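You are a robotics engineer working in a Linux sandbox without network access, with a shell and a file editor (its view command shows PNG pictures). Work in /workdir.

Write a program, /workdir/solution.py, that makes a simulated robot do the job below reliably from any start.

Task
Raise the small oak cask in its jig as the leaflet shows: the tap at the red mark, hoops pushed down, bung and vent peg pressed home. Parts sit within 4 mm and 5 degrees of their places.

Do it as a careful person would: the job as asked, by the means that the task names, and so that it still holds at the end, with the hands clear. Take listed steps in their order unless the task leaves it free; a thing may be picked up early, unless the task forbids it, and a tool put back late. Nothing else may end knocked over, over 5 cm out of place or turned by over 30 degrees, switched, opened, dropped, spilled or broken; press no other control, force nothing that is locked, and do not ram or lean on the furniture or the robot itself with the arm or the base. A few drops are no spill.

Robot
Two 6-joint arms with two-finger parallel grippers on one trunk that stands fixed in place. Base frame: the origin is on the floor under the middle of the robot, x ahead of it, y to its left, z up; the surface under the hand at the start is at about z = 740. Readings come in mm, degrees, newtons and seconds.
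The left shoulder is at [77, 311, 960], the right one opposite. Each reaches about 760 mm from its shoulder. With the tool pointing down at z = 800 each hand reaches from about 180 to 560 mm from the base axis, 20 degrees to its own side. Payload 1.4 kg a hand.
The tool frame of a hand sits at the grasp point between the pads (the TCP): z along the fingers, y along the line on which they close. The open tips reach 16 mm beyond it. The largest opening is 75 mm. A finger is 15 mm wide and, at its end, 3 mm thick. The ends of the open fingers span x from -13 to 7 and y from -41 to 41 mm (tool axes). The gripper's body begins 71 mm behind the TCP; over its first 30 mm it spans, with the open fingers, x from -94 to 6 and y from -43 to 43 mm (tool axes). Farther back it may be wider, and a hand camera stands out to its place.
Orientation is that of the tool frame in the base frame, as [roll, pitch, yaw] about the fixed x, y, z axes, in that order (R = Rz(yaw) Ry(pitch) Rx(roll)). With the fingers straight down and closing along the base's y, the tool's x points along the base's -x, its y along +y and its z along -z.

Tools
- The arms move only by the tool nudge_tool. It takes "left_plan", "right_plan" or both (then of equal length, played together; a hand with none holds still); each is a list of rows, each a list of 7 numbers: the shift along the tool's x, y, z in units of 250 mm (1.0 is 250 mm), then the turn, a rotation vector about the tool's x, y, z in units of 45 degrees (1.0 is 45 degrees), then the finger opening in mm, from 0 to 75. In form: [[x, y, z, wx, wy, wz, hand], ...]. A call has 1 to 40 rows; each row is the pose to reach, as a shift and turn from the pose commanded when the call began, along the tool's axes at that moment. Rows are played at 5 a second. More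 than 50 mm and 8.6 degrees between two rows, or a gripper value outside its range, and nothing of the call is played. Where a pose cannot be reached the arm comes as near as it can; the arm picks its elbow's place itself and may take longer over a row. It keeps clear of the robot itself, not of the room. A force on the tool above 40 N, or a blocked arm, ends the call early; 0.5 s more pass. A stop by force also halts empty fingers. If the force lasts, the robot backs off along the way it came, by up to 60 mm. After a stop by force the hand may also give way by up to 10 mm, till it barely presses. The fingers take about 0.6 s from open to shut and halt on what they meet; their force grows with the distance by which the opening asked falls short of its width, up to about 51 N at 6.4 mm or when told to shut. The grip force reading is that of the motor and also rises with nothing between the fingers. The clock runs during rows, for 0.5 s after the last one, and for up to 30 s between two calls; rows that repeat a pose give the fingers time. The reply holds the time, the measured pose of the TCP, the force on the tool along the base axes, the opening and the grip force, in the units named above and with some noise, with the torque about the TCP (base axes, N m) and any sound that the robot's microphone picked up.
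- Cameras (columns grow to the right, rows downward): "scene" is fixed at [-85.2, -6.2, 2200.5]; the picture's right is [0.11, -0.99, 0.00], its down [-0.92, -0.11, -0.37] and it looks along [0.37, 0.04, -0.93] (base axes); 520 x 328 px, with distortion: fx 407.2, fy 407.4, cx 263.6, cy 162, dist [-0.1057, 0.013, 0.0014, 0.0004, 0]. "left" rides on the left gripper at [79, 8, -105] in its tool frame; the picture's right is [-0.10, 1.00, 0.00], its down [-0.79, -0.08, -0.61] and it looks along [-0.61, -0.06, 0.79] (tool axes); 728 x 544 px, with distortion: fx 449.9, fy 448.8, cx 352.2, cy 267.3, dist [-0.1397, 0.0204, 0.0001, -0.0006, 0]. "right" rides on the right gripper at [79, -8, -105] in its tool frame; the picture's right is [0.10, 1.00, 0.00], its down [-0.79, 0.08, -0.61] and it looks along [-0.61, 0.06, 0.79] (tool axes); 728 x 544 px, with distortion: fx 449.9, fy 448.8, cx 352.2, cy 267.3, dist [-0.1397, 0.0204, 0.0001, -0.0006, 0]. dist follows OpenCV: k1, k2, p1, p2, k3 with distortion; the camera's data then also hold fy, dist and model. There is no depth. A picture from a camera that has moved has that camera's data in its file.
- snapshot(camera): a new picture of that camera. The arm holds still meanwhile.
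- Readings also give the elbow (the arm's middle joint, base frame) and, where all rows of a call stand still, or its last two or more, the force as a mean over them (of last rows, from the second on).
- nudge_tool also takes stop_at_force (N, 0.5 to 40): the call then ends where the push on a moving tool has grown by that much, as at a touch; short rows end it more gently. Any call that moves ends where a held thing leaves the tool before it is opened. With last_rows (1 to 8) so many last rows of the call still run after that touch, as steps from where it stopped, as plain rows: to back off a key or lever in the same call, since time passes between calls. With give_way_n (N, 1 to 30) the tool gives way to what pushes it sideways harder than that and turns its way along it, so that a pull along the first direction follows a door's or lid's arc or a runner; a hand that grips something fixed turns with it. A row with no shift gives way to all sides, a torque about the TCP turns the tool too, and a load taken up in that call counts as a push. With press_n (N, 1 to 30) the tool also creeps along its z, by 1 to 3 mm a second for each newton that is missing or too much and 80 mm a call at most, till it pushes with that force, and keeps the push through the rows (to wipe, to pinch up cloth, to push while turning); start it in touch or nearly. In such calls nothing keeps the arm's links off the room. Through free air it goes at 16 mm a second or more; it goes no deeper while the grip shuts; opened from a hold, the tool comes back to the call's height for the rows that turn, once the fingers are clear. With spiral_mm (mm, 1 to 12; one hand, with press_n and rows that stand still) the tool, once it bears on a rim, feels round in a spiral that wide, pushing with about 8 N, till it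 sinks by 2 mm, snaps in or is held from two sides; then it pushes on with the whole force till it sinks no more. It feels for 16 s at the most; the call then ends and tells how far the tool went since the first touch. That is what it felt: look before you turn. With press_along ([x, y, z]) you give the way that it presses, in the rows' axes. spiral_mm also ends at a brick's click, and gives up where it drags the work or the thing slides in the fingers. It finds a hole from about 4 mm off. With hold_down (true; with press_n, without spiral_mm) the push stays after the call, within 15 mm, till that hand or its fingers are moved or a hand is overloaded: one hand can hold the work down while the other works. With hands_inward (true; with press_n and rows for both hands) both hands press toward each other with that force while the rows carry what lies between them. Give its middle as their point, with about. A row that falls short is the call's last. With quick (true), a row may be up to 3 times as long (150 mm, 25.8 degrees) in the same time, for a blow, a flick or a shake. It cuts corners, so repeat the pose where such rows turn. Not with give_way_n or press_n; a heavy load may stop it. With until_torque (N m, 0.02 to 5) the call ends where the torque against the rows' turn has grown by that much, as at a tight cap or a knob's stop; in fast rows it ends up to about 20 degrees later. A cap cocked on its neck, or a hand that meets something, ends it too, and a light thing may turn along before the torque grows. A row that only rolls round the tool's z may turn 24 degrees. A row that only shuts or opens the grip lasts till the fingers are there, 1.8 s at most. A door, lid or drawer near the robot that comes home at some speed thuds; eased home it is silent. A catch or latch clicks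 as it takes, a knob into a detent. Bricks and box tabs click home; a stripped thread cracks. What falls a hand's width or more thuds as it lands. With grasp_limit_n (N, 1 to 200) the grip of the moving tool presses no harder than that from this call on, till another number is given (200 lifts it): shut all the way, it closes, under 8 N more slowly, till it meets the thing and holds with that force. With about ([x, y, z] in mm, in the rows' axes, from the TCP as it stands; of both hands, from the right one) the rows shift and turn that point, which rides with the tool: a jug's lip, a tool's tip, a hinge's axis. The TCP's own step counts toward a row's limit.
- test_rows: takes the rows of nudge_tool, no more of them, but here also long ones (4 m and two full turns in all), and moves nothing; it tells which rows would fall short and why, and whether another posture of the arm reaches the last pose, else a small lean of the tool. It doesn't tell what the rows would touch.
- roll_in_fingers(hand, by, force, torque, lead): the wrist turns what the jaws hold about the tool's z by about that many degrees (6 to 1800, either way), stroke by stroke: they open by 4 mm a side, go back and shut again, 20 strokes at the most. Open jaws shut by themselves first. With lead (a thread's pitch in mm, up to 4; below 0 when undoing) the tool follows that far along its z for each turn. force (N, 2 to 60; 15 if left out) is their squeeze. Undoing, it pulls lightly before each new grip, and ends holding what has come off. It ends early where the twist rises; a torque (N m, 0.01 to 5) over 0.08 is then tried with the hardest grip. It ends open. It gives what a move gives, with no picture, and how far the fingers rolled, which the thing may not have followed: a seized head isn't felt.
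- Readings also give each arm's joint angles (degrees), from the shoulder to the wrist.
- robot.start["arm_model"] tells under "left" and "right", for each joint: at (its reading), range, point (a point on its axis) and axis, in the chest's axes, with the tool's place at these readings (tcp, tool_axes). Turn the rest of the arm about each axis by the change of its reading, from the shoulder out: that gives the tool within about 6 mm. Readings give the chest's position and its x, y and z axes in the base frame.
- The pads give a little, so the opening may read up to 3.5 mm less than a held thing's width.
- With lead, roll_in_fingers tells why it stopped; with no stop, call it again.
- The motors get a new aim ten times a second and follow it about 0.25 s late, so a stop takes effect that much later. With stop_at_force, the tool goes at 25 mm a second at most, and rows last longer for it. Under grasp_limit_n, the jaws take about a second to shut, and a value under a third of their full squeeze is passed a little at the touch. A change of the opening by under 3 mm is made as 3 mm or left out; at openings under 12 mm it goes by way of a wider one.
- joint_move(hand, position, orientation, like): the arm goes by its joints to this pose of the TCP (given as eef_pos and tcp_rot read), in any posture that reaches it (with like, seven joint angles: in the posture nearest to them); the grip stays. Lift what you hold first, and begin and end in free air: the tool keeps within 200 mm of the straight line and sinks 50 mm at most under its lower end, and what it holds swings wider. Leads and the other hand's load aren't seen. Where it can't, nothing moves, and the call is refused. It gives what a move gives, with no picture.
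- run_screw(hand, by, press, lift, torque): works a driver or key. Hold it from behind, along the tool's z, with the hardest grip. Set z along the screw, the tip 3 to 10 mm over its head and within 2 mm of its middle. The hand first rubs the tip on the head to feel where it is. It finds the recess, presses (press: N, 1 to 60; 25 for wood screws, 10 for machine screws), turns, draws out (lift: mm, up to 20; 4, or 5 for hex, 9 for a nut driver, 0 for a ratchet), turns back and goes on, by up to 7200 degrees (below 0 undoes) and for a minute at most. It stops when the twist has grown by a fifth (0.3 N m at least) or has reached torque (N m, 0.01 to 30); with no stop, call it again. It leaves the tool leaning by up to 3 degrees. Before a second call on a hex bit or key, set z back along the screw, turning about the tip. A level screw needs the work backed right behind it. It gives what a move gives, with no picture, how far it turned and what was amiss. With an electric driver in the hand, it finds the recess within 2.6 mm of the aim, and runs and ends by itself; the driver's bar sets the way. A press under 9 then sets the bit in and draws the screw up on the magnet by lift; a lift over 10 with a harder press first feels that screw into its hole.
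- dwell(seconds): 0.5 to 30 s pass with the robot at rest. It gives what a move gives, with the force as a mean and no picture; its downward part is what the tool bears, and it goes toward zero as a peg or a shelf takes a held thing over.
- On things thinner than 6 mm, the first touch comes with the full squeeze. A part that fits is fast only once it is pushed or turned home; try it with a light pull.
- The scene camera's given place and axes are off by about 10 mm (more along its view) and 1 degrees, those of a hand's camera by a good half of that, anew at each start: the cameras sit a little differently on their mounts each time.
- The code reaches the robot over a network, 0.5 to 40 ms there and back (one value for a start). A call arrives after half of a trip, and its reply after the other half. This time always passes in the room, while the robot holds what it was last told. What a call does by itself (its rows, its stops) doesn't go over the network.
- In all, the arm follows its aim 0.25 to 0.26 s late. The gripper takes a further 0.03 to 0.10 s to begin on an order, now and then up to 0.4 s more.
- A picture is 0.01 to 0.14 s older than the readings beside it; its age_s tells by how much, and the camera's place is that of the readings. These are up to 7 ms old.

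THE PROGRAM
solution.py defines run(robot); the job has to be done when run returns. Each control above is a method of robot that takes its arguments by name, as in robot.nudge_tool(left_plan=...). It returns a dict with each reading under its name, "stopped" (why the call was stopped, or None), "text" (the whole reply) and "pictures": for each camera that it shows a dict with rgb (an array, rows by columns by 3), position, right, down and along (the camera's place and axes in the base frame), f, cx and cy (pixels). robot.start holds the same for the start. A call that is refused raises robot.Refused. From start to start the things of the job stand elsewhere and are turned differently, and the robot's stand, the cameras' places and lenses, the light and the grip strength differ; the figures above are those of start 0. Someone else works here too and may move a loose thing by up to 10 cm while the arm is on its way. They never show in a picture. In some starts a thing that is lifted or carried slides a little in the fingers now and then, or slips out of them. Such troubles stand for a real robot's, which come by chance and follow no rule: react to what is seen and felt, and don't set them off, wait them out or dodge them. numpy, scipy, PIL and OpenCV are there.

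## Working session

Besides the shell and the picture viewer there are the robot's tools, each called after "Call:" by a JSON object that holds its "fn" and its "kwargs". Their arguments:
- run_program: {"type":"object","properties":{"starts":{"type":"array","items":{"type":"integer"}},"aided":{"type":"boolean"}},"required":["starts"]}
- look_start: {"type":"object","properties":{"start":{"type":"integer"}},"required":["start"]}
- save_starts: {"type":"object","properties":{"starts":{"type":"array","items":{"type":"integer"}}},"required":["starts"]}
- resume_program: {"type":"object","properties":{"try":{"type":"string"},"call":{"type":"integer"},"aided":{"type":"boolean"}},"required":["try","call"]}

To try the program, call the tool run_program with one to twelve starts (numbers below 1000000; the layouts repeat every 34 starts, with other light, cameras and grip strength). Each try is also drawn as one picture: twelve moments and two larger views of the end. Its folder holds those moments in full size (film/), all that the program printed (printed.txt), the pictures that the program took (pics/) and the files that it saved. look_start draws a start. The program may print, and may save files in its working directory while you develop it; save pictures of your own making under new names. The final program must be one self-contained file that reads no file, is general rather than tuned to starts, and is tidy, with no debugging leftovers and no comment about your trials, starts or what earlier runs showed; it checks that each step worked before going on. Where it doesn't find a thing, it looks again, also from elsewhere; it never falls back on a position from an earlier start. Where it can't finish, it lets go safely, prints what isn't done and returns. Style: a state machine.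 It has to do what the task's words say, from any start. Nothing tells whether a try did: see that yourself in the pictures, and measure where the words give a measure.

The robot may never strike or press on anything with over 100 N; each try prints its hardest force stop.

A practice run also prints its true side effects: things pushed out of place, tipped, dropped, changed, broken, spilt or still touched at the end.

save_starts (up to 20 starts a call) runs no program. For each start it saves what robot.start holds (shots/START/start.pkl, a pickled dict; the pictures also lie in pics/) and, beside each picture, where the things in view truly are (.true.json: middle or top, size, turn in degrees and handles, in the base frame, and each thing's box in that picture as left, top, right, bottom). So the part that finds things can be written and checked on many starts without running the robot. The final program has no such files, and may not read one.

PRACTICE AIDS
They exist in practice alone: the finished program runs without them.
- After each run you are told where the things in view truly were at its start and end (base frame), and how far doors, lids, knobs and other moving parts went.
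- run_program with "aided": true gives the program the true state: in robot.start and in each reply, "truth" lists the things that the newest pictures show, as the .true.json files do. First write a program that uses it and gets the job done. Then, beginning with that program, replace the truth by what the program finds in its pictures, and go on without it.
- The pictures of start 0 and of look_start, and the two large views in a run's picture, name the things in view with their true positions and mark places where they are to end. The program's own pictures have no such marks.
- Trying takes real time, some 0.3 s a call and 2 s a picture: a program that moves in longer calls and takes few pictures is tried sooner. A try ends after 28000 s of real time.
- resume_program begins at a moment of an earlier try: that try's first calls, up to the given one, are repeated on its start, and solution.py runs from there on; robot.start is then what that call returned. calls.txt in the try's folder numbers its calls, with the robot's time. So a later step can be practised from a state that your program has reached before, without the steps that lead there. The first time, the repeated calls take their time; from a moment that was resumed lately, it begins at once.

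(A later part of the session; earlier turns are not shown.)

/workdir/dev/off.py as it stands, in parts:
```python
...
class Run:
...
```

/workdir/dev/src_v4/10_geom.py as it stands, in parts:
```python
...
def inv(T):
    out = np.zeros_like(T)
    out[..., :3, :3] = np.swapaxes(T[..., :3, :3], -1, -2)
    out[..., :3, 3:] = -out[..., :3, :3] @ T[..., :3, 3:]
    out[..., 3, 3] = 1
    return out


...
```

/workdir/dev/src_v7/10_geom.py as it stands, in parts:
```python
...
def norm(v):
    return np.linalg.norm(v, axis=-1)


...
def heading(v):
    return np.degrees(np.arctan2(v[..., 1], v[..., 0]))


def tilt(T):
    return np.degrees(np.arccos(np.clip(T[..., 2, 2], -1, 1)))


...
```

```bash
cd /workdir/dev; cat src/70_grasp* src/75_plan*; cat t39.py t40.py; cat off.py ck.py dbg.py job.py
```

```text
# ---------------------------------------------------------------- choosing grasps

class Pinch:
    """The ways to pinch a part: at spots on its top whose y is the closing line, leaning about that line.

    With a skew the fingers come down turned by so many degrees, and their squeeze turns the part square to them.
    """

    def __init__(self, spots, width, depth, clearance, lift, skews=(0,), cost=0.0, squeeze=200):
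        self.width, self.depth, self.lift, self.squeeze = width, depth, lift, squeeze
        skew, flip, lean = grid(skews, [0, 180], np.arange(-20, 71, 5))
        ahead = 3.5 * np.clip(lean / 30, -1, 1)
        tools = (shift(0, 0, (5.1 - np.abs(ahead)) * np.abs(np.sin(np.radians(lean))) - depth)
                 @ turn(2, flip) @ DOWN @ turn(1, -lean) @ shift(-1.2 - ahead, 0, -15.8))
        spots = spots.reshape(-1, 1, 4, 4)
        self.poses, self.holds = [(spots @ each).reshape(-1, 4, 4) for each in (turn(2, skew) @ tools, tools)]
        self.ups = np.repeat(spots[:, 0, :3, 2], len(tools), axis=0)
        self.leans, self.skews = np.tile(lean, len(spots)), np.tile(skew, len(spots))
        self.costs = (self.leans / 35) ** 2 + (self.skews / 35) ** 2 + cost
        self.opening = width + 2 * clearance


AROUND = turn(2, np.arange(0, 360, 10))
PINCHES = {
    IRON: Pinch(AROUND @ shift(0, 63.7, 20), 2, 11, 11, 30),
    COPPER: Pinch(AROUND @ shift(0, 68.5, 16), 2, 10, 11, 30),
    BOTTOM: Pinch(shift([-26, -13, 0, 13, 26], 0, 22), 16, 13, 10, 30),
    HEAD: Pinch(AROUND[:18] @ shift(0, 0, 21), 37.5, 12, 10, 30),
    BUNG: Pinch(AROUND[:18] @ shift(0, 0, 28), 29, 10, 9, 30, squeeze=30),
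    PEG: Pinch(AROUND[:18] @ shift(0, 0, 36.5), 12, 13, 9, 30),
}
TURNING = Pinch(shift([-15, 0, 15], 0, 22), 16, 12.5, 29.5, 30, np.arange(-60, 61, 10))
BY_FACES = Pinch(shift(57.6, 0, 150) @ turn(2, 90), 8.0, 17.5, 11, 36)
BY_SIDES = Pinch(shift(59.3, 0, 150), 38, 16, 8, 34, cost=1.0)
BY_TIP = Pinch(shift(59.3, 0, 150), 38, 10, 8, 34, cost=5.0)
STAVE_PINCHES = BY_FACES, BY_SIDES, BY_TIP
ALONG = shift(0, 0, [50, 65, 80, 95])
BY_EDGES = Pinch(ALONG[:, None] @ shift([70, 52.8], 0, 0) @ turn(2, [0, 180]) @ turn(1, 90), 42, 12.5, 9, 45)
BY_BELLY = Pinch(shift(61.4, [21, -21], 78) @ turn(2, [90, -90]) @ turn(1, 90), 16, 22, 11, 45)
LYING_PINCHES = {
    STAVE: (BY_EDGES, BY_BELLY),
    TAP_STAVE: (BY_EDGES, BY_BELLY),
    BUNG: (Pinch(AROUND @ shift(14.6, 0, 21) @ turn(1, 90), 29, 21, 10, 35, squeeze=30),),
    PEG: (Pinch(AROUND @ shift(6, 0, 28) @ turn(1, 90), 12, 9.5, 10, 35),),
}
RELEASE = 9.0
AWKWARD = 60.0      # the cost of a grasp for which the part must first be moved


def lying(body):
    return body.shape in LYING_PINCHES and tilt(body.pose) > 45


def raised(T, lift):
    """A pose moved up by a height, or along a vector."""
    return shift(*(lift if np.ndim(lift) else lift * UP)) @ T


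def strain(arm, tools, lift):
    """Postures for tool poses and for the same poses lifted, and a cost that grows toward the joints' limits."""
    q, room = arm.calibration.solve(np.stack([tools, raised(tools, lift)]))
    room = np.minimum(room, (q[..., 2] - 12) / 3).min(0)
    return q, np.where(room > 3.5, 7 / np.maximum(room, 1), np.inf)


def nearness(gap, least):
    return np.where(gap > least, 2 / np.maximum(gap, 0.5), np.inf)


def rate(arm, tools, width, lift, skip=(), least=1.5):
    """What each tool pose costs an arm that comes from above; endless where it cannot be taken."""
    q, cost = strain(arm, tools, lift)
    able = np.isfinite(cost)
    if able.any():
        with arm.unbiased():
            gap = arm.gaps(q[:, able], width, (*skip, arm.cell.other(arm)), loaded=False).min(0)
        cost[able] += nearness(gap, least)
    return cost


def plan_hooking(cell):
    """The azimuth toward which the copper hoop is best hooked over the leaning staves.

    With it come the hoop's shifts from the cask's axis that leave most room: hooked, and drawn across.
    """
    tops = np.concatenate([apply(stave.pose, ring(61, 150, 21)[[-1, 0, 1]]) for stave in cell.staves()])
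    tops, plans = (tops - cell.bodies["jig"].pose[:3, 3]) * [1, 1, 0], []
    shifts = np.stack(grid(np.arange(-17, 18), np.arange(-17, 18), [0]), -1)
    for azimuth in range(0, 360, 9):
        toward = np.cos(np.radians(heading(tops) - azimuth))
        spans = [cdist(shifts, points).max(1) for points in (tops[toward > -0.05], np.where(toward[:, None] > 0.3, 61 * unit(tops), tops))]
        least = [span.min() for span in spans]
        plans.append((max(least) + 0.2 * sum(least), azimuth, *(shifts[span.argmin()] for span in spans)))
    return min(plans, key=lambda plan: plan[0])[1:]


def cheapest(arm, body, pinch, holds, costs, targets):
    """The least total cost over holds and targets, with the index of each.

    The copper hoop is best held across from where it is hooked, so that the inner finger has room.
    """
    tools = targets[:, None] @ holds
    costs = costs + np.zeros(tools.shape[:2])
    if body.shape is COPPER:
        costs += np.maximum(40 + (tools - targets[:, None])[..., :3, 3] @ turn(2, plan_hooking(arm.cell)[0])[:3, 0], 0) / 8
    bound = strain(arm, tools, pinch.lift)[1] + costs
    order = np.argsort(bound, axis=None)[:np.isfinite(bound).sum()]
    for first in range(0, len(order), 200):
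        target, hold = np.unravel_index(order[first:first + 200], bound.shape)
        total = costs[target, hold] + rate(arm, tools[target, hold], pinch.width + RELEASE, pinch.lift, [body], 0.3)
        if np.isfinite(total).any():
            return total.min(), hold[total.argmin()], target[total.argmin()]
    return np.inf, None, None


def grasp_costs(arm, body, pinch):
    """What each way of pinching a body from above costs; the fingers may touch a lid itself."""
    costs, up = pinch.costs.copy(), pinch.ups @ body.pose[2, :3]
    above = up >= max(up.max() - 0.005, 0.7)
    skip = [body] * (body.shape in (BOTTOM, HEAD))
    costs[above] += np.minimum(rate(arm, body.pose @ pinch.poses[above], pinch.opening, pinch.lift, skip), AWKWARD)
    return np.where(above, costs, np.inf)


class Move:
    """An arm, a body, and one way of pinching it.

    A stave's move names its slot and, if the stave lies, the other arm's move that lifts it. A move that only
    shifts a part on the table names the spots that will do.
    """

    def __init__(self, arm, body, pinch, index, cost):
        self.arm, self.body, self.pinch, self.cost = arm, body, pinch, cost
        self.grasp, self.hold = pinch.poses[index], pinch.holds[index]
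        self.slot, self.lifting, self.spots = None, None, None


def best_move(moves):
    return min(moves, key=lambda move: move.cost, default=None)


def plan_move(cell, body, targets):
    """The cheapest arm and grasp for moving a body to one of some targets; None if there is none."""
    moves = []
    for arm, pinch in itertools.product(cell.arms.values(), LYING_PINCHES[body.shape] if lying(body) else [PINCHES[body.shape]]):
        costs = grasp_costs(arm, body, pinch)
        able = np.flatnonzero(np.isfinite(costs))
        cost, hold, _ = cheapest(arm, body, pinch, pinch.holds[able], costs[able], targets)
        if np.isfinite(cost):
            moves.append(Move(arm, body, pinch, able[hold], cost))
    return best_move(moves)


def ready(move):
    """Whether there is a move, and its part can be taken as it lies."""
    return move is not None and move.cost < AWKWARD


def plan_turn(cell, body, targets):
    """The cheapest skewed squeeze after which the bottom can be moved to a target; None if there is none."""
    moves = []
    for arm in cell.arms.values():
        costs = grasp_costs(arm, body, TURNING)
        for skew in set(TURNING.skews) - {0}:
            index = np.where(TURNING.skews == skew, costs, np.inf).argmin()
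            move = Move(arm, body, TURNING, index, costs[index])
            with cell.without(body):
                later = plan_move(cell, Body(body.name, BOTTOM, body.pose @ move.grasp @ inv(move.hold)), targets) if ready(move) else None
            if ready(later):
                move.cost += 2 * later.cost
                moves.append(move)
    return best_move(moves)


MEETINGS = on_table(*grid(range(300, 551, 50), range(-150, 251, 50), range(0, 360, 20), range(110, 311, 40))) @ shift(*-FOOT)


def meeting(arm, stave, giving, taking):
    """A free posture in which the other arm holds a stave out upright to an arm; None if there is none.

    Giving and taking are the strains of the two arms at the meeting places.
    """
    cell, giver, cost = arm.cell, arm.cell.other(arm), giving[1] + taking[1]
    order = np.argsort(cost)[:np.isfinite(cost).sum()]
    for k in order[::len(order) // 40 + 1]:
        with giver.unbiased(), arm.unbiased():
            spheres = giver.spheres(giving[0][:1, k], 65), arm.spheres(taking[0][0, k], BY_FACES.opening)
        load = apply(MEETINGS[k], stave.shape.skin()), 0.0
        if apart(*spheres)[0] > 35 and all(cell.gaps(*each, [stave]) > 25 for each in (*spheres, load)):
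            return giving[0][0, k]
    return None


def plan_offers(arm, stave):
    """For some of an arm's grasps by the faces, the other arm's cheapest move that picks a lying stave up for it."""
    giver, offers = arm.cell.other(arm), {}
    wanted = {k: strain(arm, MEETINGS @ BY_FACES.poses[k], BY_FACES.lift) for k in np.flatnonzero(np.isin(BY_FACES.leans, (20, 30, 40, 50)))}
    moves = [Move(giver, stave, pinch, k, cost) for pinch in LYING_PINCHES[stave.shape]
             for k, cost in enumerate(grasp_costs(giver, stave, pinch)) if np.isfinite(cost) and pinch.leans[k] % 10 == 0]
    for move in sorted(moves, key=lambda move: move.cost):
        giving = strain(giver, MEETINGS @ move.hold, 0)
        offers.update({k: move for k in wanted if k not in offers and meeting(arm, stave, giving, wanted[k]) is not None})
    return offers


# ---------------------------------------------------------------- the order of the staves

SLOTS = shift(0, 0, 15) @ turn(2, 180 + 36 * np.arange(10))


def approach(before, after):
    """From where, in a slot's frame, a stave comes in past the neighbours that are there."""
    return np.array([(4, 9, 22)[int(before) + int(after)], 8 * (int(before) - int(after)), 30.0])


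def slot_of(cell, stave):
    """The slot in which a stave stands, or None."""
    jig = cell.bodies["jig"]
    if stave.stand is not jig or stave not in cell.staves():
        return None
    return int(norm(apply(jig.pose @ SLOTS, [FOOT])[:, 0] - apply(stave.pose, FOOT)).argmin())


def way_in(cell, slot):
    filled = [slot_of(cell, stave) for stave in cell.staves()]
    return approach((slot - 1) % 10 in filled, (slot + 1) % 10 in filled)


class StavePlanner:
    """Finds in which order, and by which arm and grasp, the staves can be brought to their slots.

    Places are the ten slots and the spots of the staves outside. The cask is taken apart in thought, by a
    beam search; a slot out of direct reach is served by way of a free one, where the grasp is changed.
    Slots remote from the watching arm are best filled before those that would screen them from it.
    """

    def __init__(self, cell):
        standing = {slot_of(cell, stave): stave for stave in cell.staves()}
        slots = cell.bodies["jig"].pose @ SLOTS
        self.places = [standing.get(k) or Body("slot", STAVE, slots[k]) for k in range(10)]
        self.places += [stave for stave in cell.staves() if stave not in self.places]
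        self.now = np.array([place.name != "slot" for place in self.places])
        self.ways = [(arm, pinch, k) for arm in cell.arms.values() for pinch in STAVE_PINCHES for k in range(len(pinch.poses))]
        self.offers = {(arm, place): plan_offers(arm, place) for arm in cell.arms.values() for place in self.places if lying(place)}
        with cell.without(*self.places):
            tables = [self.tables(arm, pinch) for arm in cell.arms.values() for pinch in STAVE_PINCHES]
        self.take, self.put, self.close, self.take_past, self.put_past = map(np.concatenate, zip(*tables))
        side = np.array([[1 if arm.hand == "left" else -1] for arm, _, _ in self.ways])
        self.remote = np.maximum(0.2 + np.cos(np.radians(heading(slots[:, :, 0]) - 35 * side)), 0)
        self.screen = np.maximum(-0.5 - np.cos(np.radians(heading(slots[:, :, 0]) - 65 * side)), 0)

    def tables(self, arm, pinch):
        """Costs by grasp and place: of taking, putting and closing a gap, and of doing so past each other place."""
        count = len(self.places)
        take, put, close = np.full((3, len(pinch.poses), count), np.inf)
        past = np.zeros((2, len(pinch.poses), count, count))
        for k, place in enumerate(self.places):
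            if lying(place):
                for index, lifting in self.offers[arm, place].items() if pinch is BY_FACES else ():
                    take[index, k] = lifting.cost + pinch.costs[index]
                past[0, :, k, 10:] = [4 * (norm(other.centre() - place.centre()) < 200) for other in self.places[10:]]
                continue
            tools, slot = place.pose @ pinch.poses, k < 10
            lift = place.pose[:3, :3] @ approach(0, 0) if slot else pinch.lift * UP
            take[:, k] = rate(arm, tools, pinch.opening, lift) + pinch.costs
            if slot:
                put[:, k] = take[:, k] - pinch.costs
                close[:, k] = strain(arm, tools, place.pose[:3, :3] @ approach(1, 1))[1] + 3
            able = np.isfinite(take[:, k])
            for table, width, least in zip(past, (pinch.opening, pinch.width + RELEASE), (1.5, 0.3)) if able.any() else ():
                with arm.unbiased():
                    points, radii = arm.spheres(strain(arm, tools[able], lift)[0], width)
                for j, other in enumerate(self.places):
                    if norm(other.pose[:2, 3] - place.pose[:2, 3]) < 350 and (j != k or pinch is not BY_FACES):
                        local = apply(inv(other.pose), points)
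                        gap = other.shape.distance(local.reshape(-1, 3), np.resize(radii, local.size // 3))
                        table[able, k, j] = nearness(gap.reshape(local.shape[:-1]).min((0, 2)), least)
            past[1, :, k, 10:][:, [norm(other.centre() - place.centre()) < 25 for other in self.places[10:]]] = np.inf
        own = np.diagonal(past, axis1=2, axis2=3).copy()
        past[:, :, range(count), range(count)] = 0
        return take + own[0], put + own[1], close, past[0], past[1]

    def undo(self, state, movable, sources):
        """The moves that can have led to a state of the places, each as (cost, way, from, to)."""
        ends, moves = np.flatnonzero(state[:10] & movable[:10]), []
        starts = np.flatnonzero(~state & sources)
        if len(ends) and len(starts):
            closing = state[(ends - 1) % 10] & state[(ends + 1) % 10]
            put = self.put[:, ends] + self.put_past[:, ends][..., state].max(-1) + np.where(closing, self.close[:, ends], 0)
            put += 7 * self.remote[:, ends] * (self.screen @ state[:10])[:, None] ** 2
< truncated lines 293-321 >
...())[:150]
            known.update(state.tobytes() for _, state, _ in beam)
        if best[1] is None:
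            raise Trouble("the staves cannot all be brought to their slots")
        way, start, end = best[1]
        arm, pinch, k = self.ways[way]
        move = Move(arm, self.places[start], pinch, k, 0.0)
        move.slot, move.lifting = int(end), self.offers.get((arm, move.body), {}).get(k)
        return move
from off import *
for run in ['047_start0','047_start5','048_start34','048_start41','048_start47','048_start55']:
    r=Run(run); line=[]
    for k,f in enumerate(r.fits):
        names=[f['B'][i][0] for i in f['bodies']]
        if f['by']=='locate' and names[0].endswith('rack') and r.fits[k-1]['by']=='align':
            b=f['B'][f['bodies'][-1]]; d=untwist(inv(b[2]@shift(*FOOT))@b[3]@shift(*FOOT)); R=f['res']
            line.append('%d:r%.1f/%d s%.1f/%.1f l%+.0f y%+.0f'%(k,R[0]['share'],R[0]['count'],R[-1]['share'],R[-1]['faint'],d[4],d[5]))
    print(run,' | '.join(line))
from off import *
ims=[]
for run,k in [('048_start41',72),('048_start34',70),('048_start55',114),('047_start0',173)]:
    r=Run(run)
    for sig in (None,[1,1,0.3,0.6,1.5,0.2]):
        res,L,B,V,SC=refit(r,k,sig); bs=[B[i] for i in r.fits[k]['bodies']]
        print(run,k,[(round(res[b].share,2),round(res[b].faint,2),res[b].count) for b in bs],[l.state*l.sigma for l in L])
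        ims.append(overlay(V[0],bs[-1:],SC[V[0]],2.2,(380,480)))
sheet(ims,'/workdir/pics/a.png',4,None,1)
from core import *
import glob,os,json,re
SH={k:v for k,v in list(globals().items()) if isinstance(v,Shape)}
def unsh(s):
    if isinstance(s,str): return SH[s]
    o=Shape(); o.planes,o.kinds,o.tubes,o.edges=s[1:5]; o._cover(s[5]); return o
class Run:
    def __init__(s,name):
        s.dir=glob.glob('/workdir/runs/%s*'%name)[0] if not os.path.isdir('/workdir/runs/'+name) else '/workdir/runs/'+name
        D=pickle.load(open(s.dir+'/fits.pkl','rb')); s.fits,s.log=D[:2]
        s.files=sorted([f for f in glob.glob(s.dir+'/pics/*.png') if not os.path.basename(f).startswith('000')],key=lambda f:int(os.path.basename(f).split('_')[0]))
        s.snaps=[int(l.split()[0]) for l in open(s.dir+'/calls.txt') if 'snapshot' in l]
        ks=[v[0]['k'] for r in s.fits for v in r['views'] if 'k' in v[0]]; s.skip=len(s.files)-1-max(ks) if ks and 'RESUME' in open(s.dir+('/log.txt' if os.path.exists(s.dir+'/log.txt') else '/printed.txt')).read(300) else 0
        if len(D)>2: s.skip=len(s.files)-D[2]
        s.start=int(s.dir.split('start')[-1].split('_')[0])
    def rgb(s,meta):
        n,c=meta['id'].split('_'); n=int(n)
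        f=s.dir+'/pics/000_%s.png'%c if n==0 else s.files[meta['k']+s.skip if 'k' in meta else s.snaps.index(n)]
        return cv2.imread(f)[:,:,::-1].copy()
    def view(s,meta,at,hand): 
        v=View(dict(meta,rgb=s.rgb(meta)),at,hand); v.meta=meta; return v
    def survey(s):
        V,jig,cal=s.log[0]; st=pickle.load(open('/workdir/shots/%d/start.pkl'%(s.start%34),'rb')); cell=Cell(SimpleNamespace(start=st))
        for h,a in cell.arms.items(): a.calibration.values,a.calibration.sightings,a.calibration.mounts=cal[h]
        cell.add('jig',JIG,jig); out=[]
        for meta,at,hand,q,bl in V:
            v=s.view(meta,at,hand); v.q=q; v.fingers=hand_shape(75); v.blockers=[Body(n,unsh(x),p) for n,x,p in bl]; v.cover(cell.own_hand(v)); out.append(v)
        return cell,out
    def show(s,k,scale=1,crop=None,after=True):
        r=s.fits[k]; B=[Body(n,unsh(x),p1 if after else p0) for n,x,p0,p1 in r['B']]; out=[]
        for (meta,at,hand,sc),at1 in zip(r['views'],r['after']):
            v=s.view(meta,at1 if after else at,hand); im=overlay(v,[B[i] for i in r['bodies']],[B[i] for i in sc],scale,crop)
            cv2.putText(im:=np.ascontiguousarray(im),'#%d %s'%(k,meta['id']),(4,34),0,0.55,(0,255,255),1,cv2.LINE_AA); out.append(im)
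        return out
def refit(r,k,sig=None,pre=None):
    rec=r.fits[k]; B=[Body(n,unsh(x),p0.copy()) for n,x,p0,p1 in rec['B']]; V=[]; SC={}
    for meta,at,hand,sc in rec['views']:
        v=r.view(meta,at.copy(),hand); V.append(v); SC[v]=[B[i] for i in sc]
    get=lambda key:V[key[1]] if key[0]=='v' else B[key[1]]
    L=[];C=[]
    for j,(keys,sigma,frame,co) in enumerate(rec['loose']):
        t=get(keys[0]); p=inv(t.pose)@frame
        if j==0 and pre is not None: t.pose=t.pose@pre
        l=Loose(t,sig if sig is not None and j==0 else sigma,p,[get(x) for x in keys[1:]]); L.append(l)
        if co: C.append(l)
    res=fit(V,[B[i] for i in rec['bodies']],lambda v:SC[v],L,C); return res,L,B,V,SC
from off import *
import io
def load(run,n):
    G={k:v for k,v in vars(sys.modules['core']).items()}
    class U(pickle.Unpickler):
        def persistent_load(s,k): return SimpleNamespace(start=None) if k=='ROBOT' else list(PINCHES.values())[int(k[3:])] if k[:3]=='PIN' and k[3:].isdigit() else list(LYING_PINCHES.values())[int(k[3:])][0] if k[:3]=='LIE' else G['Job' if k=='Job2' else k]
        def find_class(s,m,n): return G['Job' if n=='Job2' else n] if m=='<run_path>' else super().find_class(m,n)
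    return U(io.BytesIO(pickle.load(open(f'/workdir/runs/{run}/ckpt_{n:04d}.pkl','rb'))[2])).load()
# ---- practice only
import pickle as _pk, time as _tm, sys as _sys, traceback as _tb
np.set_printoptions(precision=1,suppress=True,linewidth=200)
DBG=SimpleNamespace(snaps=0,calls=0,fits=[],truth={},t0=_tm.time(),clock=0,log=[])
SHAPES={k:v for k,v in list(globals().items()) if isinstance(v,Shape)}
_LOG=open('log.txt','w')
def P(*a):
    print('[%d %ds %ds]'%(DBG.calls,DBG.clock,_tm.process_time()),*[('%.2f'%x if isinstance(x,(float,np.floating)) else x) for x in a],file=_LOG,flush=True)
class Rec:
    def __init__(s,r): s._r=r; s.start=r.start; s.Refused=r.Refused; [p.__setitem__('id','000_'+c) for c,p in (r.start.get('pictures') or {}).items()]; DBG.truth=r.start.get('truth',[])
    def __getattr__(s,n):
        f=getattr(s._r,n)
        def g(**k):
            r=f(**k); DBG.calls+=1; DBG.clock=r.get('clock',DBG.clock)
            for c,p in (r.get('pictures') or {}).items(): p['id']='%03d_%s'%(DBG.calls,c); p['k']=DBG.snaps; DBG.snaps+=1
            if r.get('truth'): DBG.truth=r['truth']
            if r.get('stopped') or any(w in r['text'] for w in ('short','heard')): P('REPLY',n,r.get('stopped'),[l for l in r['text'].split('\n') if 'short' in l or not l.startswith(('left','right','chest','clock','stop'))])
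            if 'clock' in r and 'left_eef_pos' in r: DBG.last=r
            return r
        return g
_vinit=View.__init__
def _vi(s,picture,at,hand=None):
    _vinit(s,picture,at,hand); s.meta={k:v for k,v in picture.items() if k!='rgb'}
View.__init__=_vi
def _sh(sh):
    for k,v in SHAPES.items():
        if v is sh: return k
    return ('raw',sh.planes,sh.kinds,sh.tubes,sh.edges,sh.corners)
_fit=fit
def fit(views,bodies,scene,loose,coarse=()):
    ids={}; B=[]
    def ref(b):
        if b not in ids: ids[b]=len(B); B.append([b,b.pose.copy()])
        return ids[b]
    rec=dict(call=DBG.calls,by=_sys._getframe(1).f_code.co_name,views=[(v.meta,v.pose.copy(),v.hand,[ref(b) for b in scene(v)]) for v in views],bodies=[ref(b) for b in bodies])
    key=lambda t:('v',views.index(t)) if isinstance(t,View) else ('b',ref(t))
    rec['loose']=[([key(t) for t in l.seats if not isinstance(t,View) or t in views],l.sigma,l.frame,l in coarse) for l in loose]
    r=_fit(views,bodies,scene,loose,coarse)
    rec['B']=[(b.name,_sh(b.shape),p,b.pose.copy()) for b,p in B]; rec['after']=[v.pose.copy() for v in views]; rec['res']=[vars(r[b]) for b in bodies]
    DBG.fits.append(rec)
    if rec['by'] not in QUIET: P(' fit#%d'%(len(DBG.fits)-1),rec['by'],[v.meta['id'] for v in views][:3],' '.join('%s %.2f/%.2f/%d'%(b.name,r[b].share,r[b].faint,r[b].count) for b in bodies if r[b].count),*[l.state*l.sigma for l in loose[:4]])
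    return r
QUIET={'sight_fingers','sight_jig','refine'}
def guarded(f):
    def run(robot):
        try: f(Rec(robot))
        except BaseException as e: _tb.print_exc(file=_LOG); _LOG.flush(); print('CRASH',repr(e))
        _pk.dump((DBG.fits,DBG.log,DBG.snaps),open('fits.pkl','wb'))
    return run
import io as _io, glob as _gl
def _glob_ids():
    G={k:v for k,v in globals().items() if isinstance(v,(Shape,Pinch,type)) and not k.startswith('_') and getattr(v,'__module__',None)==Shape.__module__}
    G.update({'PIN%d'%i:p for i,p in enumerate(PINCHES.values())}); G.update({'LIE%d'%i:p[0] for i,p in enumerate(LYING_PINCHES.values()) if i>1}); return G
def ckpt(tag,obj,robot):
    G={id(v):k for k,v in _glob_ids().items()}
    class K(_pk.Pickler):
        def persistent_id(s,o): return 'ROBOT' if o is robot else G.get(id(o))
    f=_io.BytesIO(); K(f).dump(obj)
    key=(round(DBG.last['clock'],1),tuple(np.round(DBG.last['left_eef_pos'],1)),tuple(np.round(DBG.last['right_eef_pos'],1)))
    _pk.dump((key,DBG.calls,f.getvalue()),open('ckpt_%04d.pkl'%DBG.calls,'wb')); P('CKPT',tag)
def restore(robot):
    st=robot.start
    if not st.get('clock'): return None
    G=_glob_ids(); best=None
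    for f in _gl.glob('/workdir/runs/*/ckpt_*.pkl'):
        key,calls,data=_pk.load(open(f,'rb')); d=abs(key[0]-st['clock'])/20+norm(np.subtract(key[1],st['left_eef_pos']))+norm(np.subtract(key[2],st['right_eef_pos']))
        if best is None or d<best[0]: best=(d,f,calls,data)
    class U(_pk.Unpickler):
        def persistent_load(s,k): return robot if k=='ROBOT' else G[k]
    DBG.calls=best[2]; DBG.last=st; P('RESUME',best[1],best[0]); return U(_io.BytesIO(best[3])).load()
def truth(name,near=None):
    T=[t for t in DBG.truth if name in t['name']]
    return T if near is None else min(T,key=lambda t:norm(np.subtract(t['centre'],near)),default=None)
def ut(T): return untwist(T)

def _wrap(name,after):
    f=globals()[name]
    def g(*a,**k):
        r=f(*a,**k); after(r,*a,**k); return r
    globals()[name]=g
_off=offset
def _rel(b):
    c=DBG.cell; J=c.bodies['jig'].pose
    if b.shape in (STAVE,TAP_STAVE):
        k=int(norm(apply(J@SLOTS,[FOOT])[:,0]-apply(b.pose,FOOT)).argmin()); return k,_off(J@SLOTS[k],b,FOOT),ut(inv(J@SLOTS[k])@b.pose)[3:]
    T=inv(J)@b.pose; return T[:3,3],np.degrees(T[:2,2]),round(float(heading(T[:,0])),1)
_wrap('bear',lambda r,arm,target,force,point=(0,0,0),*a,**k: P('  bear',np.array(force,float),'->',*_rel(arm.held),'w',arm.width))
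_wrap('steer',lambda r,arm,target,point=(0,0,0),*a,**k: P('  steer',_off(target,arm.held,point)))
_wrap('locate',lambda r,cell,views,anchors,body,*a,**k: P('  locate',body.name,r and '%.2f/%.2f/%d'%(r.share,r.faint,r.count),*(_rel(body) if norm(body.pose[:2,3]-cell.bodies['jig'].pose[:2,3])<60 else ())))
_wrap('reach_for',lambda r,cell,m: P('  reached',m.body.name,m.arm.hand,'lean %d'%np.degrees(np.arccos(-m.grasp[2,2])).round(),'skew %d'%untwist(m.grasp@inv(m.hold))[5].round(),'err',apply(m.arm.tool(),[0,0,12])-apply(m.body.pose@m.grasp,[0,0,12])))
_wrap('pick',lambda r,cell,m: P('  picked',m.body.name,m.arm.hand,'w',m.arm.width,'q',m.arm.q))
_wrap('watch',lambda r,cell,arm,points,*a,**k: P('  watch from',(arm.tool()@arm.calibration.mount())[:3,3]-points.mean(0)))
_ease=Arm.ease
def _e(s,T,step=4.0,force=None,point=(0,0,0),fade=8,tremor=1.8):
    q0=s.q.copy(); _ease(s,T,step,force,point,fade,tremor)
    DBG.log.append(('ease',DBG.calls,s.hand,q0,s.solve(np.reshape(T,(-1,4,4))[-1])[0],s.q.copy(),s.command.copy(),s.held and s.held.name,force,fade,tremor,s.sag.copy(),s.force.copy()))
Arm.ease=_e
_play=Arm.play
def _p(s,Q):
    A=np.r_[[s.q],Q]; lead=s.lead(Q[-1]).copy(); _play(s,Q); DBG.log.append(('play',s.hand,A[-4:],s.q.copy(),lead,s.held and s.held.name))
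Arm.play=_p
DBG.n=('',)
def tr(*n):
    return ' '.join('%s%s/%s'%(t['name'].split()[0],tuple(int(x) for x in t['centre']),t['tilt']) for t in DBG.truth if any(k in t['name'] for k in n))
def tilts():
    d={int(round(((t['yaw']+90)%360)/36))%10:t['tilt'] for t in DBG.truth if 'stave' in t['name'] and norm(np.subtract(t['centre'][:2],DBG.cell.bodies['jig'].pose[:2,3]))<90}
    return ''.join(str(min(9,int(d[k]))) if k in d else '-' for k in range(10))
def tnear(b):
    t=truth(b.name.split()[-1] if b.name in SEATS else 'stave',b.centre()); return t and (t['name'],(np.array(t['centre'])-b.centre()).round(),t['yaw'],t['tilt'])
_wrap('rim_lines',lambda r,*a:P('  leans',r[0],tilts(),'clarity',(r[1]*10).round()))
_ph=plan_hooking
def plan_hooking(cell):
    r=_ph(cell)
    if _sys._getframe(1).f_code.co_name=='fit_copper_hoop': P('  hooking slot %.1f'%((r[0]-180)%360/36),*r[1:])
    return r
_wrap('hoop_heights',lambda r,cell,v,h:P('  heights',r,tnear(h)))
_wrap('recognise',lambda r,cell,v,b,g:P('  recognise',r,len(v),len(g),b.centre(),'tilt',tilt(b.pose),'z',b.pose[:3,2],'x',b.pose[:3,0],tnear(b)))
_wrap('follow_stand',lambda r,cell,v,b:P('  stand',b.name,b.pose[:2,3],heading(b.pose[:,0])))
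_wrap('lay_down',lambda r,cell,m,*a:P('  laid down',m.body.centre(),tnear(m.body)))
_wrap('shove',lambda r,cell,b:P('  shoved to',b.centre(),tnear(b)))
_sh0=Arm.shut
def _s(s,*a,**k): _sh0(s,*a,**k); P('  shut',s.width)
Arm.shut=_s
_th=Arm.thrust
def _t(s,T,f,p): _th(s,T,f,p); P('  thrust',f[2],s.held and _rel(s.held),s.cell.snapped,s.force)
Arm.thrust=_t
_wrap('work_in',lambda r,arm,*a:P('  work_in',r))
HOOK={}; FIRST='choose'
class Job2(Job):
    def run(s,state):
        while state:
            n=state.__name__; m=s.move
            if n=='choose':
                s.cell.note(s.cell.robot.dwell(seconds=0.5)); ckpt('choose',s,s.cell.robot)
                if m: P('DONE',m.body.name,m.body.stand and m.body.stand.name,tnear(m.body),tilts())
                if 'choose' in HOOK and HOOK['choose'](s): return
            elif n=='fetch': P('STATE fetch',m.body.name,m.arm.hand,'pinch',STAVE_PINCHES.index(m.pinch) if m.pinch in STAVE_PINCHES else '','lean %d'%np.degrees(np.arccos(-m.grasp[2,2])).round(),'from',slot_of(s.cell,m.body),'slot',getattr(m,'slot',''))
            elif n!='place': P('STATE',n)
            try:
                if n in HOOK and n!='choose': HOOK[n](s)
                state=state()
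            except Exception as t:
                s.trouble,s.setbacks=t,s.setbacks+1
                P('TROUBLE',n,s.setbacks,repr(t))
                if not isinstance(t,Trouble): _tb.print_exc(file=_LOG); _LOG.flush()
                state=s.recover if s.setbacks<PATIENCE else s.give_up
        P('END',[p.name for p in s.remaining()] if s.surveyed else 'unsurveyed'); print('END left',len(s.remaining()) if s.surveyed else 'all','clock',DBG.clock)
@guarded
def run(robot):
    job=restore(robot)
    if isinstance(job,Cell):
        cell,job=job,Job2(robot); job.cell=cell; cell.snapped=False; job.surveyed=True; cell.fences=[f for f in cell.fences if f is not getattr(cell,'unseen',0)]
        for b in cell.bodies.values(): b.__dict__.setdefault('stand',None)
    job=job or Job2(robot); DBG.cell=job.cell; job.origins={}
    job.run(getattr(job,FIRST) if job.surveyed else job.survey)
```

```bash
cd /workdir/dev; grep -n "copper" ../runs/048_start47/log.txt | head -40; cat lg.sh; sed -n 1,40p src/10_geom.py; grep -n "class Body" -A14 src/30_shape.py
```

```text
429:[503 1026s 70s] STATE fetch copper hoop right pinch  lean 35 from None slot None
430:[506 1034s 71s]  fit#222 locate ['506_right'] copper hoop 0.97/0.83/69 [-0.6 -0.2  2.5 -0.3 -0.1 -0.2]
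431:[506 1034s 71s]   locate copper hoop 0.97/0.83/69
432:[509 1038s 71s]  fit#223 locate ['509_right'] copper hoop 0.97/0.76/73 [-0.3 -0.5  0.5  0.1  0.1 -0.1]
433:[509 1038s 71s]   locate copper hoop 0.97/0.76/73
434:[511 1044s 71s]   reached copper hoop right lean 35 skew 0 err [ 0.1 -0.4 -0.3]
436:[514 1048s 71s]   picked copper hoop right w 1.90 q [  6.4  43.7  79.9  20.3 -15.6 -21.1]
440:[521 1067s 72s]  fit#226 locate ['519_left', '521_right'] jig 0.98/0.87/82 first iron hoop 0.66/0.00/8 copper hoop 0.93/0.24/161 [ 0.3  1.2  3.4  1.4 -0.1 -1.3] [ 0.4 -0.3  0.2  0.1  0.2 -0. ] [-1.3  0.1 -2.  -0.1  0.1 -0. ]
441:[521 1067s 72s]   locate copper hoop 0.93/0.24/161 [ -1.6   2.2 192.7] [-1.5  0.6] 50.20
445:[526 1073s 72s]  fit#229 locate ['524_left', '526_right'] jig 0.98/0.85/86 first iron hoop 0.71/0.00/8 copper hoop 0.94/0.40/159 [ 0.4 -0.5 -0.1  0.1  0.1  0. ] [-0.1  0.1  0.3  0.  -0.   0. ] [ 0.3 -0.6 -0.1 -0.2 -0.   0.2]
446:[526 1073s 72s]   locate copper hoop 0.94/0.40/159 [ -0.3   0.9 176.1] [0.  0.1] 49.90
460:[537 1097s 73s]  fit#232 locate ['535_left', '537_right'] jig 0.98/0.84/85 first iron hoop 0.72/0.00/8 copper hoop 0.95/0.36/159 [ 0.  -0.3 -0.1 -0.  -0.2  0. ] [-0.1 -0.   0.4  0.1  0.   0. ] [ 0.3 -0.3  0.1  0.1  0.   0.1]
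461:[537 1097s 73s]   locate copper hoop 0.95/0.36/159 [  0.3  -0.1 175.1] [ 0.  -0.1] 49.90
462:[537 1097s 73s] TROUBLE place 1 Trouble('the copper hoop has not gone over the staves')
477:[553 1130s 75s]  fit#238 locate ['551_left', '553_right'] jig 0.98/0.84/66 first iron hoop 0.62/0.00/8 copper hoop 0.95/0.46/149 [2.2 0.6 0.9 0.1 0.4 0.2] [ 0.2  0.   0.1  0.   0.1 -0. ] [-0.8 -0.2 -2.6 -0.   0.   0. ]
478:[553 1130s 75s]   locate copper hoop 0.95/0.46/149 [ -0.9  -1.7 198.6] [ 0.1 -0.1] 9.70
482:[558 1136s 75s]  fit#241 locate ['556_left', '558_right'] jig 0.98/0.86/65 first iron hoop 0.61/0.00/8 copper hoop 0.92/0.46/146 [ 0.4  0.2  0.5  0.   0.1 -0. ] [ 0.3 -0.4  0.1  0.2  0.1 -0. ] [-0.3  0.3 -0.5 -0.2  0.   0. ]
483:[558 1136s 75s]   locate copper hoop 0.92/0.46/146 [  0.7   0.9 177.4] [0.2 0.2] 10.00
496:[567 1158s 76s]  fit#243 locate ['567_left'] jig 0.97/0.87/66 first iron hoop 0.61/0.00/8 copper hoop 0.93/0.53/51 [-1.  -0.   0.7  0.   0.1 -0. ] [-0.  -0.2  0.1  0.1  0.   0. ]
497:[567 1158s 76s]   locate copper hoop 0.93/0.53/51 [  3.    4.9 150.7] [-5.3  2.7] 10.10
503:[573 1167s 77s]  fit#246 locate ['571_left', '573_right'] jig 0.97/0.88/63 first iron hoop 0.61/0.00/8 copper hoop 0.92/0.49/149 [ 0.8  0.7 -0.5  0.3  1.  -0. ] [ 0.4 -0.3 -0.1  0.1  0.1 -0. ] [-0.3  0.4  0.   0.1 -0.   0. ]
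504:[573 1167s 77s]   locate copper hoop 0.92/0.49/149 [  0.1  -0.6 180.6] [0.5 0.7] 9.90
505:[573 1167s 77s] TROUBLE place 2 Trouble('the copper hoop has not gone over the staves')
520:[588 1199s 79s]  fit#252 locate ['586_left', '588_right'] jig 0.97/0.85/63 first iron hoop 0.57/0.00/7 copper hoop 0.97/0.41/145 [ 2.   0.3  1.6 -0.2 -0.   0.3] [ 0.2  0.   0.3  0.   0.1 -0. ] [-0.7  0.1 -2.7 -0.   0.1  0. ]
521:[588 1199s 79s]   locate copper hoop 0.97/0.41/145 [ -0.3   1.1 197.3] [-0.1 -0.7] 9.80
525:[593 1205s 79s]  fit#255 locate ['591_left', '593_right'] jig 0.97/0.86/64 first iron hoop 0.57/0.00/7 copper hoop 0.92/0.44/145 [ 0.3  0.4  0.7  0.   0.1 -0.1] [ 0.3 -0.4  0.1  0.1  0.1 -0. ] [-0.3  0.2 -0.5 -0.1  0.   0. ]
526:[593 1205s 79s]   locate copper hoop 0.92/0.44/145 [ -0.1   0.8 179.3] [-0.  0.] 10.20
539:[602 1226s 80s]  fit#257 locate ['602_left'] jig 0.97/0.86/65 first iron hoop 0.60/0.00/8 copper hoop 0.92/0.54/57 [-1.6 -0.2 -1.   0.1 -0.2 -0.1] [-0.  -0.  -0.1  0.  -0.   0. ]
540:[602 1226s 80s]   locate copper hoop 0.92/0.54/57 [  4.6   5.9 153.4] [-6.   2.4] 9.80
546:[608 1235s 80s]  fit#260 locate ['606_left', '608_right'] jig 0.97/0.89/62 first iron hoop 0.63/0.00/7 copper hoop 0.97/0.45/151 [1.3 0.2 1.1 0.1 0.5 0. ] [ 0.5 -0.3  0.2  0.1  0.2 -0.1] [ 0.4  0.4  0.1 -0.1 -0.1  0. ]
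547:[608 1235s 80s]   locate copper hoop 0.97/0.45/151 [ -1.   -0.1 175.9] [0.3 0.3] 9.70
548:[608 1235s 80s] TROUBLE place 3 Trouble('the copper hoop has not gone over the staves')
550:[615 1255s 81s]   laid down [ 600. -330.  748.] ('copper hoop', array([8., 5., 0.]), -161.0, 0)
552:[628 1284s 83s]   recognise True 3 8 [ 604.1 -330.   747.7] tilt 1.21 z [-0.  0.  1.] x [ 1. -0.  0.] ('copper hoop', array([4., 5., 0.]), -161.0, 0)
555:[634 1298s 84s]   recognise True 5 1 [ 603.2 -329.5  749.6] tilt 0.42 z [-0.  0.  1.] x [ 1. -0.  0.] ('copper hoop', array([ 5.,  5., -2.]), -161.0, 0)
557:[635 1299s 84s] DONE copper hoop None ('copper hoop', array([ 5.,  5., -2.]), -161.0, 0) 2000000000
558:[635 1299s 85s] STATE fetch copper hoop right pinch  lean 50 from None slot None
559:[638 1306s 85s]  fit#270 locate ['638_right'] copper hoop 0.98/0.47/81 [-1.9 -2.2  1.7 -0.2 -0.   0.7]
560:[638 1306s 85s]   locate copper hoop 0.98/0.47/81
561:[641 1310s 85s]  fit#271 locate ['641_right'] copper hoop 0.95/0.50/82 [ 0.2  0.9  0.5  0.  -0.1 -0.1]
#!/bin/bash
# lg.sh run from to : compact log between call numbers
awk -v a=$2 -v b=$3 '{n=substr($1,2)+0; if(n>=a&&n<=b)print}' /workdir/runs/$1/log.txt | grep -v -E "${4:- fit#|CKPT}" | sed -E 's/^\[([0-9]+) [0-9]+s [0-9]+s\] +/\1 /; s/(first|second) rack stave [0-9]/st/g; s/ +/ /g; s/\[ /[/g; s/ \]/]/g' | cut -c1-${5:-150}
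"""Raises the oak cask in its jig.

Lengths are mm and angles degrees unless a name says otherwise; poses are 4x4 matrices.
The file has five layers: geometry, arm models, shapes and vision, motion, and the job's state machine.
"""
import itertools
from contextlib import contextmanager, suppress
from functools import lru_cache
from types import SimpleNamespace

import cv2
import numpy as np
from numpy.linalg import inv
from scipy import ndimage
from scipy.sparse.csgraph import dijkstra
from scipy.spatial import ConvexHull
from scipy.spatial.distance import cdist
from scipy.spatial.transform import Rotation

HANDS = ("left", "right")
TABLE, TABLE_EDGE = 740.0, 175.0
UP = np.array([0.0, 0.0, 1.0])


class Trouble(Exception):
    """A step did not go as intended; the state machine decides what to do about it."""


# ---------------------------------------------------------------- geometry

def norm(v):
    return np.linalg.norm(v, axis=-1)


def unit(v):
    v = np.asarray(v, float)
    return v / np.maximum(norm(v), 1e-12)[..., None]


def wrap(angle, period=360.0):
148:class Body:
149-    """A shape at a pose in the room. Its stand is the rack, tray or jig that it sits in, if any."""
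150-
151-    def __init__(self, name, shape, at, stand=None):
152-        self.name, self.shape, self.pose, self.stand = name, shape, at, stand
153-
154-    def centre(self):
155-        return apply(self.pose, self.shape.middle)
```

```bash
cd /workdir/dev; ./lg.sh 048_start47 521 700 " fit#|CKPT|steer" 170 | grep -E "hooking|bear|work_in|locate|TROUBLE|leans|heights" | head -70
```

```text
521 locate copper hoop 0.93/0.24/161 [-1.6 2.2 192.7] [-1.5 0.6] 50.20
526 locate copper hoop 0.94/0.40/159 [-0.3 0.9 176.1] [0. 0.1] 49.90
526 hooking slot 3.8 [7. -8. 0.] [-4. 0. 0.]
528 work_in 0.30
529 bear [-0. -0. 0.] -> [-3.2 0.8 163.7] [5.5 -5.7] 49.70 w 1.90
530 bear [-0. -0. -0.2] -> [-5.5 0.5 158.4] [2. -1.7] 50.00 w 1.90
531 bear [-0. -0. -0.3] -> [-3.7 6. 159.] [-0.5 -1.7] 50.20 w 1.90
531 work_in -6.04
533 work_in 9.82
537 locate copper hoop 0.95/0.36/159 [0.3 -0.1 175.1] [0. -0.1] 49.90
537 TROUBLE place 1 Trouble('the copper hoop has not gone over the staves')
542 leans [4.4 0.6 0. 0.2 0.6 0. 0. 0.2 0.4 0.4] 4000000000 clarity [4. 4. 4. 4. 5. 6. -0. 4. 5. 5.]
544 leans [4.4 0.6 0. 0.2 0.4 0. 0. 0.2 0.4 0.6] 4000000000 clarity [4. 4. 4. 4. 5. 6. -0. 4. 5. 5.]
547 leans [0. 0. 0. 0. 0.8 0.6 0.6 0.6 0. 0.] 4000000000 clarity [-0. -0. -0. -0. 4. 5. 6. 3. 4. 4.]
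553 locate copper hoop 0.95/0.46/149 [-0.9 -1.7 198.6] [0.1 -0.1] 9.70
558 locate copper hoop 0.92/0.46/146 [0.7 0.9 177.4] [0.2 0.2] 10.00
558 hooking slot 9.8 [-13. 2. 0.] [1. 0. 0.]
560 work_in -0.92
561 bear [-0. 0. 0.] -> [3.9 0.4 169.5] [-8. 0.8] 10.20 w 1.90
562 bear [-0. 0. -0.2] -> [4. 0.1 162.7] [-2.8 0.2] 10.00 w 1.90
563 bear [-0. 0. -0.3] -> [1.5 -0.8 147.9] [0.2 0.2] 10.10 w 1.90
563 work_in -17.12
564 bear [0. -0. -0.3] -> [-1.1 3. 146.1] [-1.5 0.8] 10.20 w 1.90
565 bear [0. -0. -0.5] -> [2. 4.1 150.8] [-5.4 2.7] 10.00 w 1.90
565 work_in -14.18
567 locate copper hoop 0.93/0.53/51 [3. 4.9 150.7] [-5.3 2.7] 10.10
569 work_in 15.53
573 locate copper hoop 0.92/0.49/149 [0.1 -0.6 180.6] [0.5 0.7] 9.90
573 TROUBLE place 2 Trouble('the copper hoop has not gone over the staves')
577 leans [3.8 0.4 0. 0.2 0.4 0.2 0. 0.8 0.2 0.6] 4010000000 clarity [4. 4. 4. 4. 5. 6. -0. 4. 5. 5.]
579 leans [3.8 0.4 0. 0.2 0.4 0.2 0. 0.2 0. 0.4] 4010000000 clarity [5. 4. 4. 4. 5. 6. -0. 4. 4. 5.]
582 leans [0. 0. 0. 0. 0.8 0.6 0.6 0.6 0. 0.] 4010000000 clarity [-0. -0. -0. -0. 4. 5. 5. 3. 4. -0.]
588 locate copper hoop 0.97/0.41/145 [-0.3 1.1 197.3] [-0.1 -0.7] 9.80
593 locate copper hoop 0.92/0.44/145 [-0.1 0.8 179.3] [-0. 0.] 10.20
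593 hooking slot 0.8 [-12. -6. 0.] [1. 1. 0.]
595 work_in 2.59
596 bear [-0. -0. 0.] -> [1.2 -0.8 165.] [-7. -3.6] 9.90 w 1.90
597 bear [-0. -0. -0.2] -> [1.5 -0.2 157.] [-2.1 -0.9] 10.10 w 1.90
598 bear [-0. -0. -0.3] -> [1.9 1. 149.6] [0. -0.] 10.00 w 1.90
598 work_in -15.43
599 bear [0. -0. -0.3] -> [-1.1 3.3 147.5] [-2.2 0.7] 9.70 w 1.90
600 bear [0. -0. -0.5] -> [3.8 5.6 151.3] [-5.8 2.5] 9.70 w 1.90
600 work_in -13.74
602 locate copper hoop 0.92/0.54/57 [4.6 5.9 153.4] [-6. 2.4] 9.80
604 work_in 12.61
608 locate copper hoop 0.97/0.45/151 [-1. -0.1 175.9] [0.3 0.3] 9.70
608 TROUBLE place 3 Trouble('the copper hoop has not gone over the staves')
638 locate copper hoop 0.98/0.47/81
641 locate copper hoop 0.95/0.50/82
653 locate copper hoop 0.95/0.58/173 [-0.2 -2.1 191.4] [0.5 -0.5] 60.30
659 locate copper hoop 0.95/0.59/181 [1.9 -1.3 176.7] [0.3 -0.] 59.90
659 hooking slot 0.8 [-12. -6. 0.] [1. 1. 0.]
661 work_in 1.68
662 bear [-0. 0. 0.] -> [3.1 1.2 167.2] [-7.2 -4.] 60.30 w 1.60
663 bear [-0. 0. -0.2] -> [2.6 2.2 162.1] [-2.6 -1.3] 60.00 w 1.60
664 bear [-0. 0. -0.3] -> [1.1 0.5 148.8] [0. 0.3] 60.00 w 1.60
664 work_in -16.16
665 bear [-0. 0. -0.3] -> [1.1 -2.6 143.7] [1.6 -0.5] 60.10 w 1.60
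666 bear [-0. 0. -0.5] -> [1.2 -1.9 140.3] [5.1 -2.2] 60.00 w 1.60
666 work_in -24.73
668 locate copper hoop 0.87/0.43/52 [1.5 -0.9 140.8] [5.1 -2.4] 59.90
675 heights [107.3 107.3 107.3 107.3 106.8] ('copper hoop', array([4., 1., 0.]), -102.0, 0)
679 locate second iron hoop 0.92/0.86/67
682 locate second iron hoop 0.94/0.85/69
688 TROUBLE place 1 Trouble('the right arm was kept from its pose')
693 locate second iron hoop 0.70/0.52/126 [-1.8 -6.2 194.9] [-0.9 0.7] -51.10
699 locate second iron hoop 0.68/0.45/119 [-3.6 -8.3 195.1] [-0.5 0.8] -51.30
700 TROUBLE place 2 Trouble('the left arm was kept from its pose')
```

```bash
cd /workdir/dev; cat > t41.py <<'E'
from off import *
for run in ['047_start0','047_start5','048_start34','048_start41','048_start47']:
    r=Run(run)
    for k,f in enumerate(r.fits):
        names=[f['B'][i][0] for i in f['bodies']]
        if f['by']=='locate' and names[-1]=='copper hoop' and names[0]=='jig' and len(f['views'])==1:
            J=f['B'][f['bodies'][0]][3]; H=inv(J)@f['B'][f['bodies'][-1]][3]
            hands=[inv(J)@b[3] for b in f['B'] if b[0]=='hand']
            h=min(hands,key=lambda T:norm(T[:3,3]-H[:3,3]))
            print(run,k,'hoop',H[:3,3].round(1),'low side az %.0f'%heading(H[:3,2]),'tilt %.1f'%tilt(H),'hand az %.0f'%heading(h[:3,3]-H[:3,3]),'jig yaw %.0f'%heading(J[:,0]))
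E
python t41.py; grep -n "def turn" -A14 src/10_geom.py
```

```text
047_start0 300 hoop [  3.    2.6 151.3] low side az 21 tilt 11.9 hand az -46 jig yaw -0
047_start0 301 hoop [  4.8   0.5 148.8] low side az 25 tilt 15.7 hand az -46 jig yaw -0
047_start5 307 hoop [ -0.3   0.7 137.7] low side az 5 tilt 7.4 hand az -54 jig yaw -0
048_start34 348 hoop [ -0.9   2.  142.3] low side az 107 tilt 5.8 hand az 114 jig yaw -0
048_start41 355 hoop [  5.2   9.9 163.9] low side az 152 tilt 7.2 hand az 164 jig yaw -0
048_start41 368 hoop [ -1.    1.5 137.5] low side az 116 tilt 6.1 hand az 113 jig yaw -0
048_start47 243 hoop [  3.    4.9 150.7] low side az 153 tilt 6.0 hand az 137 jig yaw 0
048_start47 257 hoop [  4.6   5.9 153.4] low side az 158 tilt 6.5 hand az 137 jig yaw 0
048_start47 279 hoop [  1.5  -0.9 140.8] low side az -26 tilt 5.7 hand az -27 jig yaw 0
048_start47 280 hoop [  1.6  -0.7 140.9] low side az -24 tilt 5.7 hand az -27 jig yaw 0
51:def turn(axis, angle):
52-    """Rotation about the x, y or z axis (0, 1, 2); the angle may be an array."""
53-    angle = np.radians(angle)
54-    i, j = (axis + 1) % 3, (axis + 2) % 3
55-    T = np.zeros(np.shape(angle) + (4, 4)) + np.eye(4)
56-    T[..., i, i] = T[..., j, j] = np.cos(angle)
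57-    T[..., j, i] = np.sin(angle)
58-    T[..., i, j] = -np.sin(angle)
59-    return T
60-
61-
62-def pose(R, p):
63-    T = np.eye(4)
64-    T[:3, :3], T[:3, 3] = R, p
65-    return T
```

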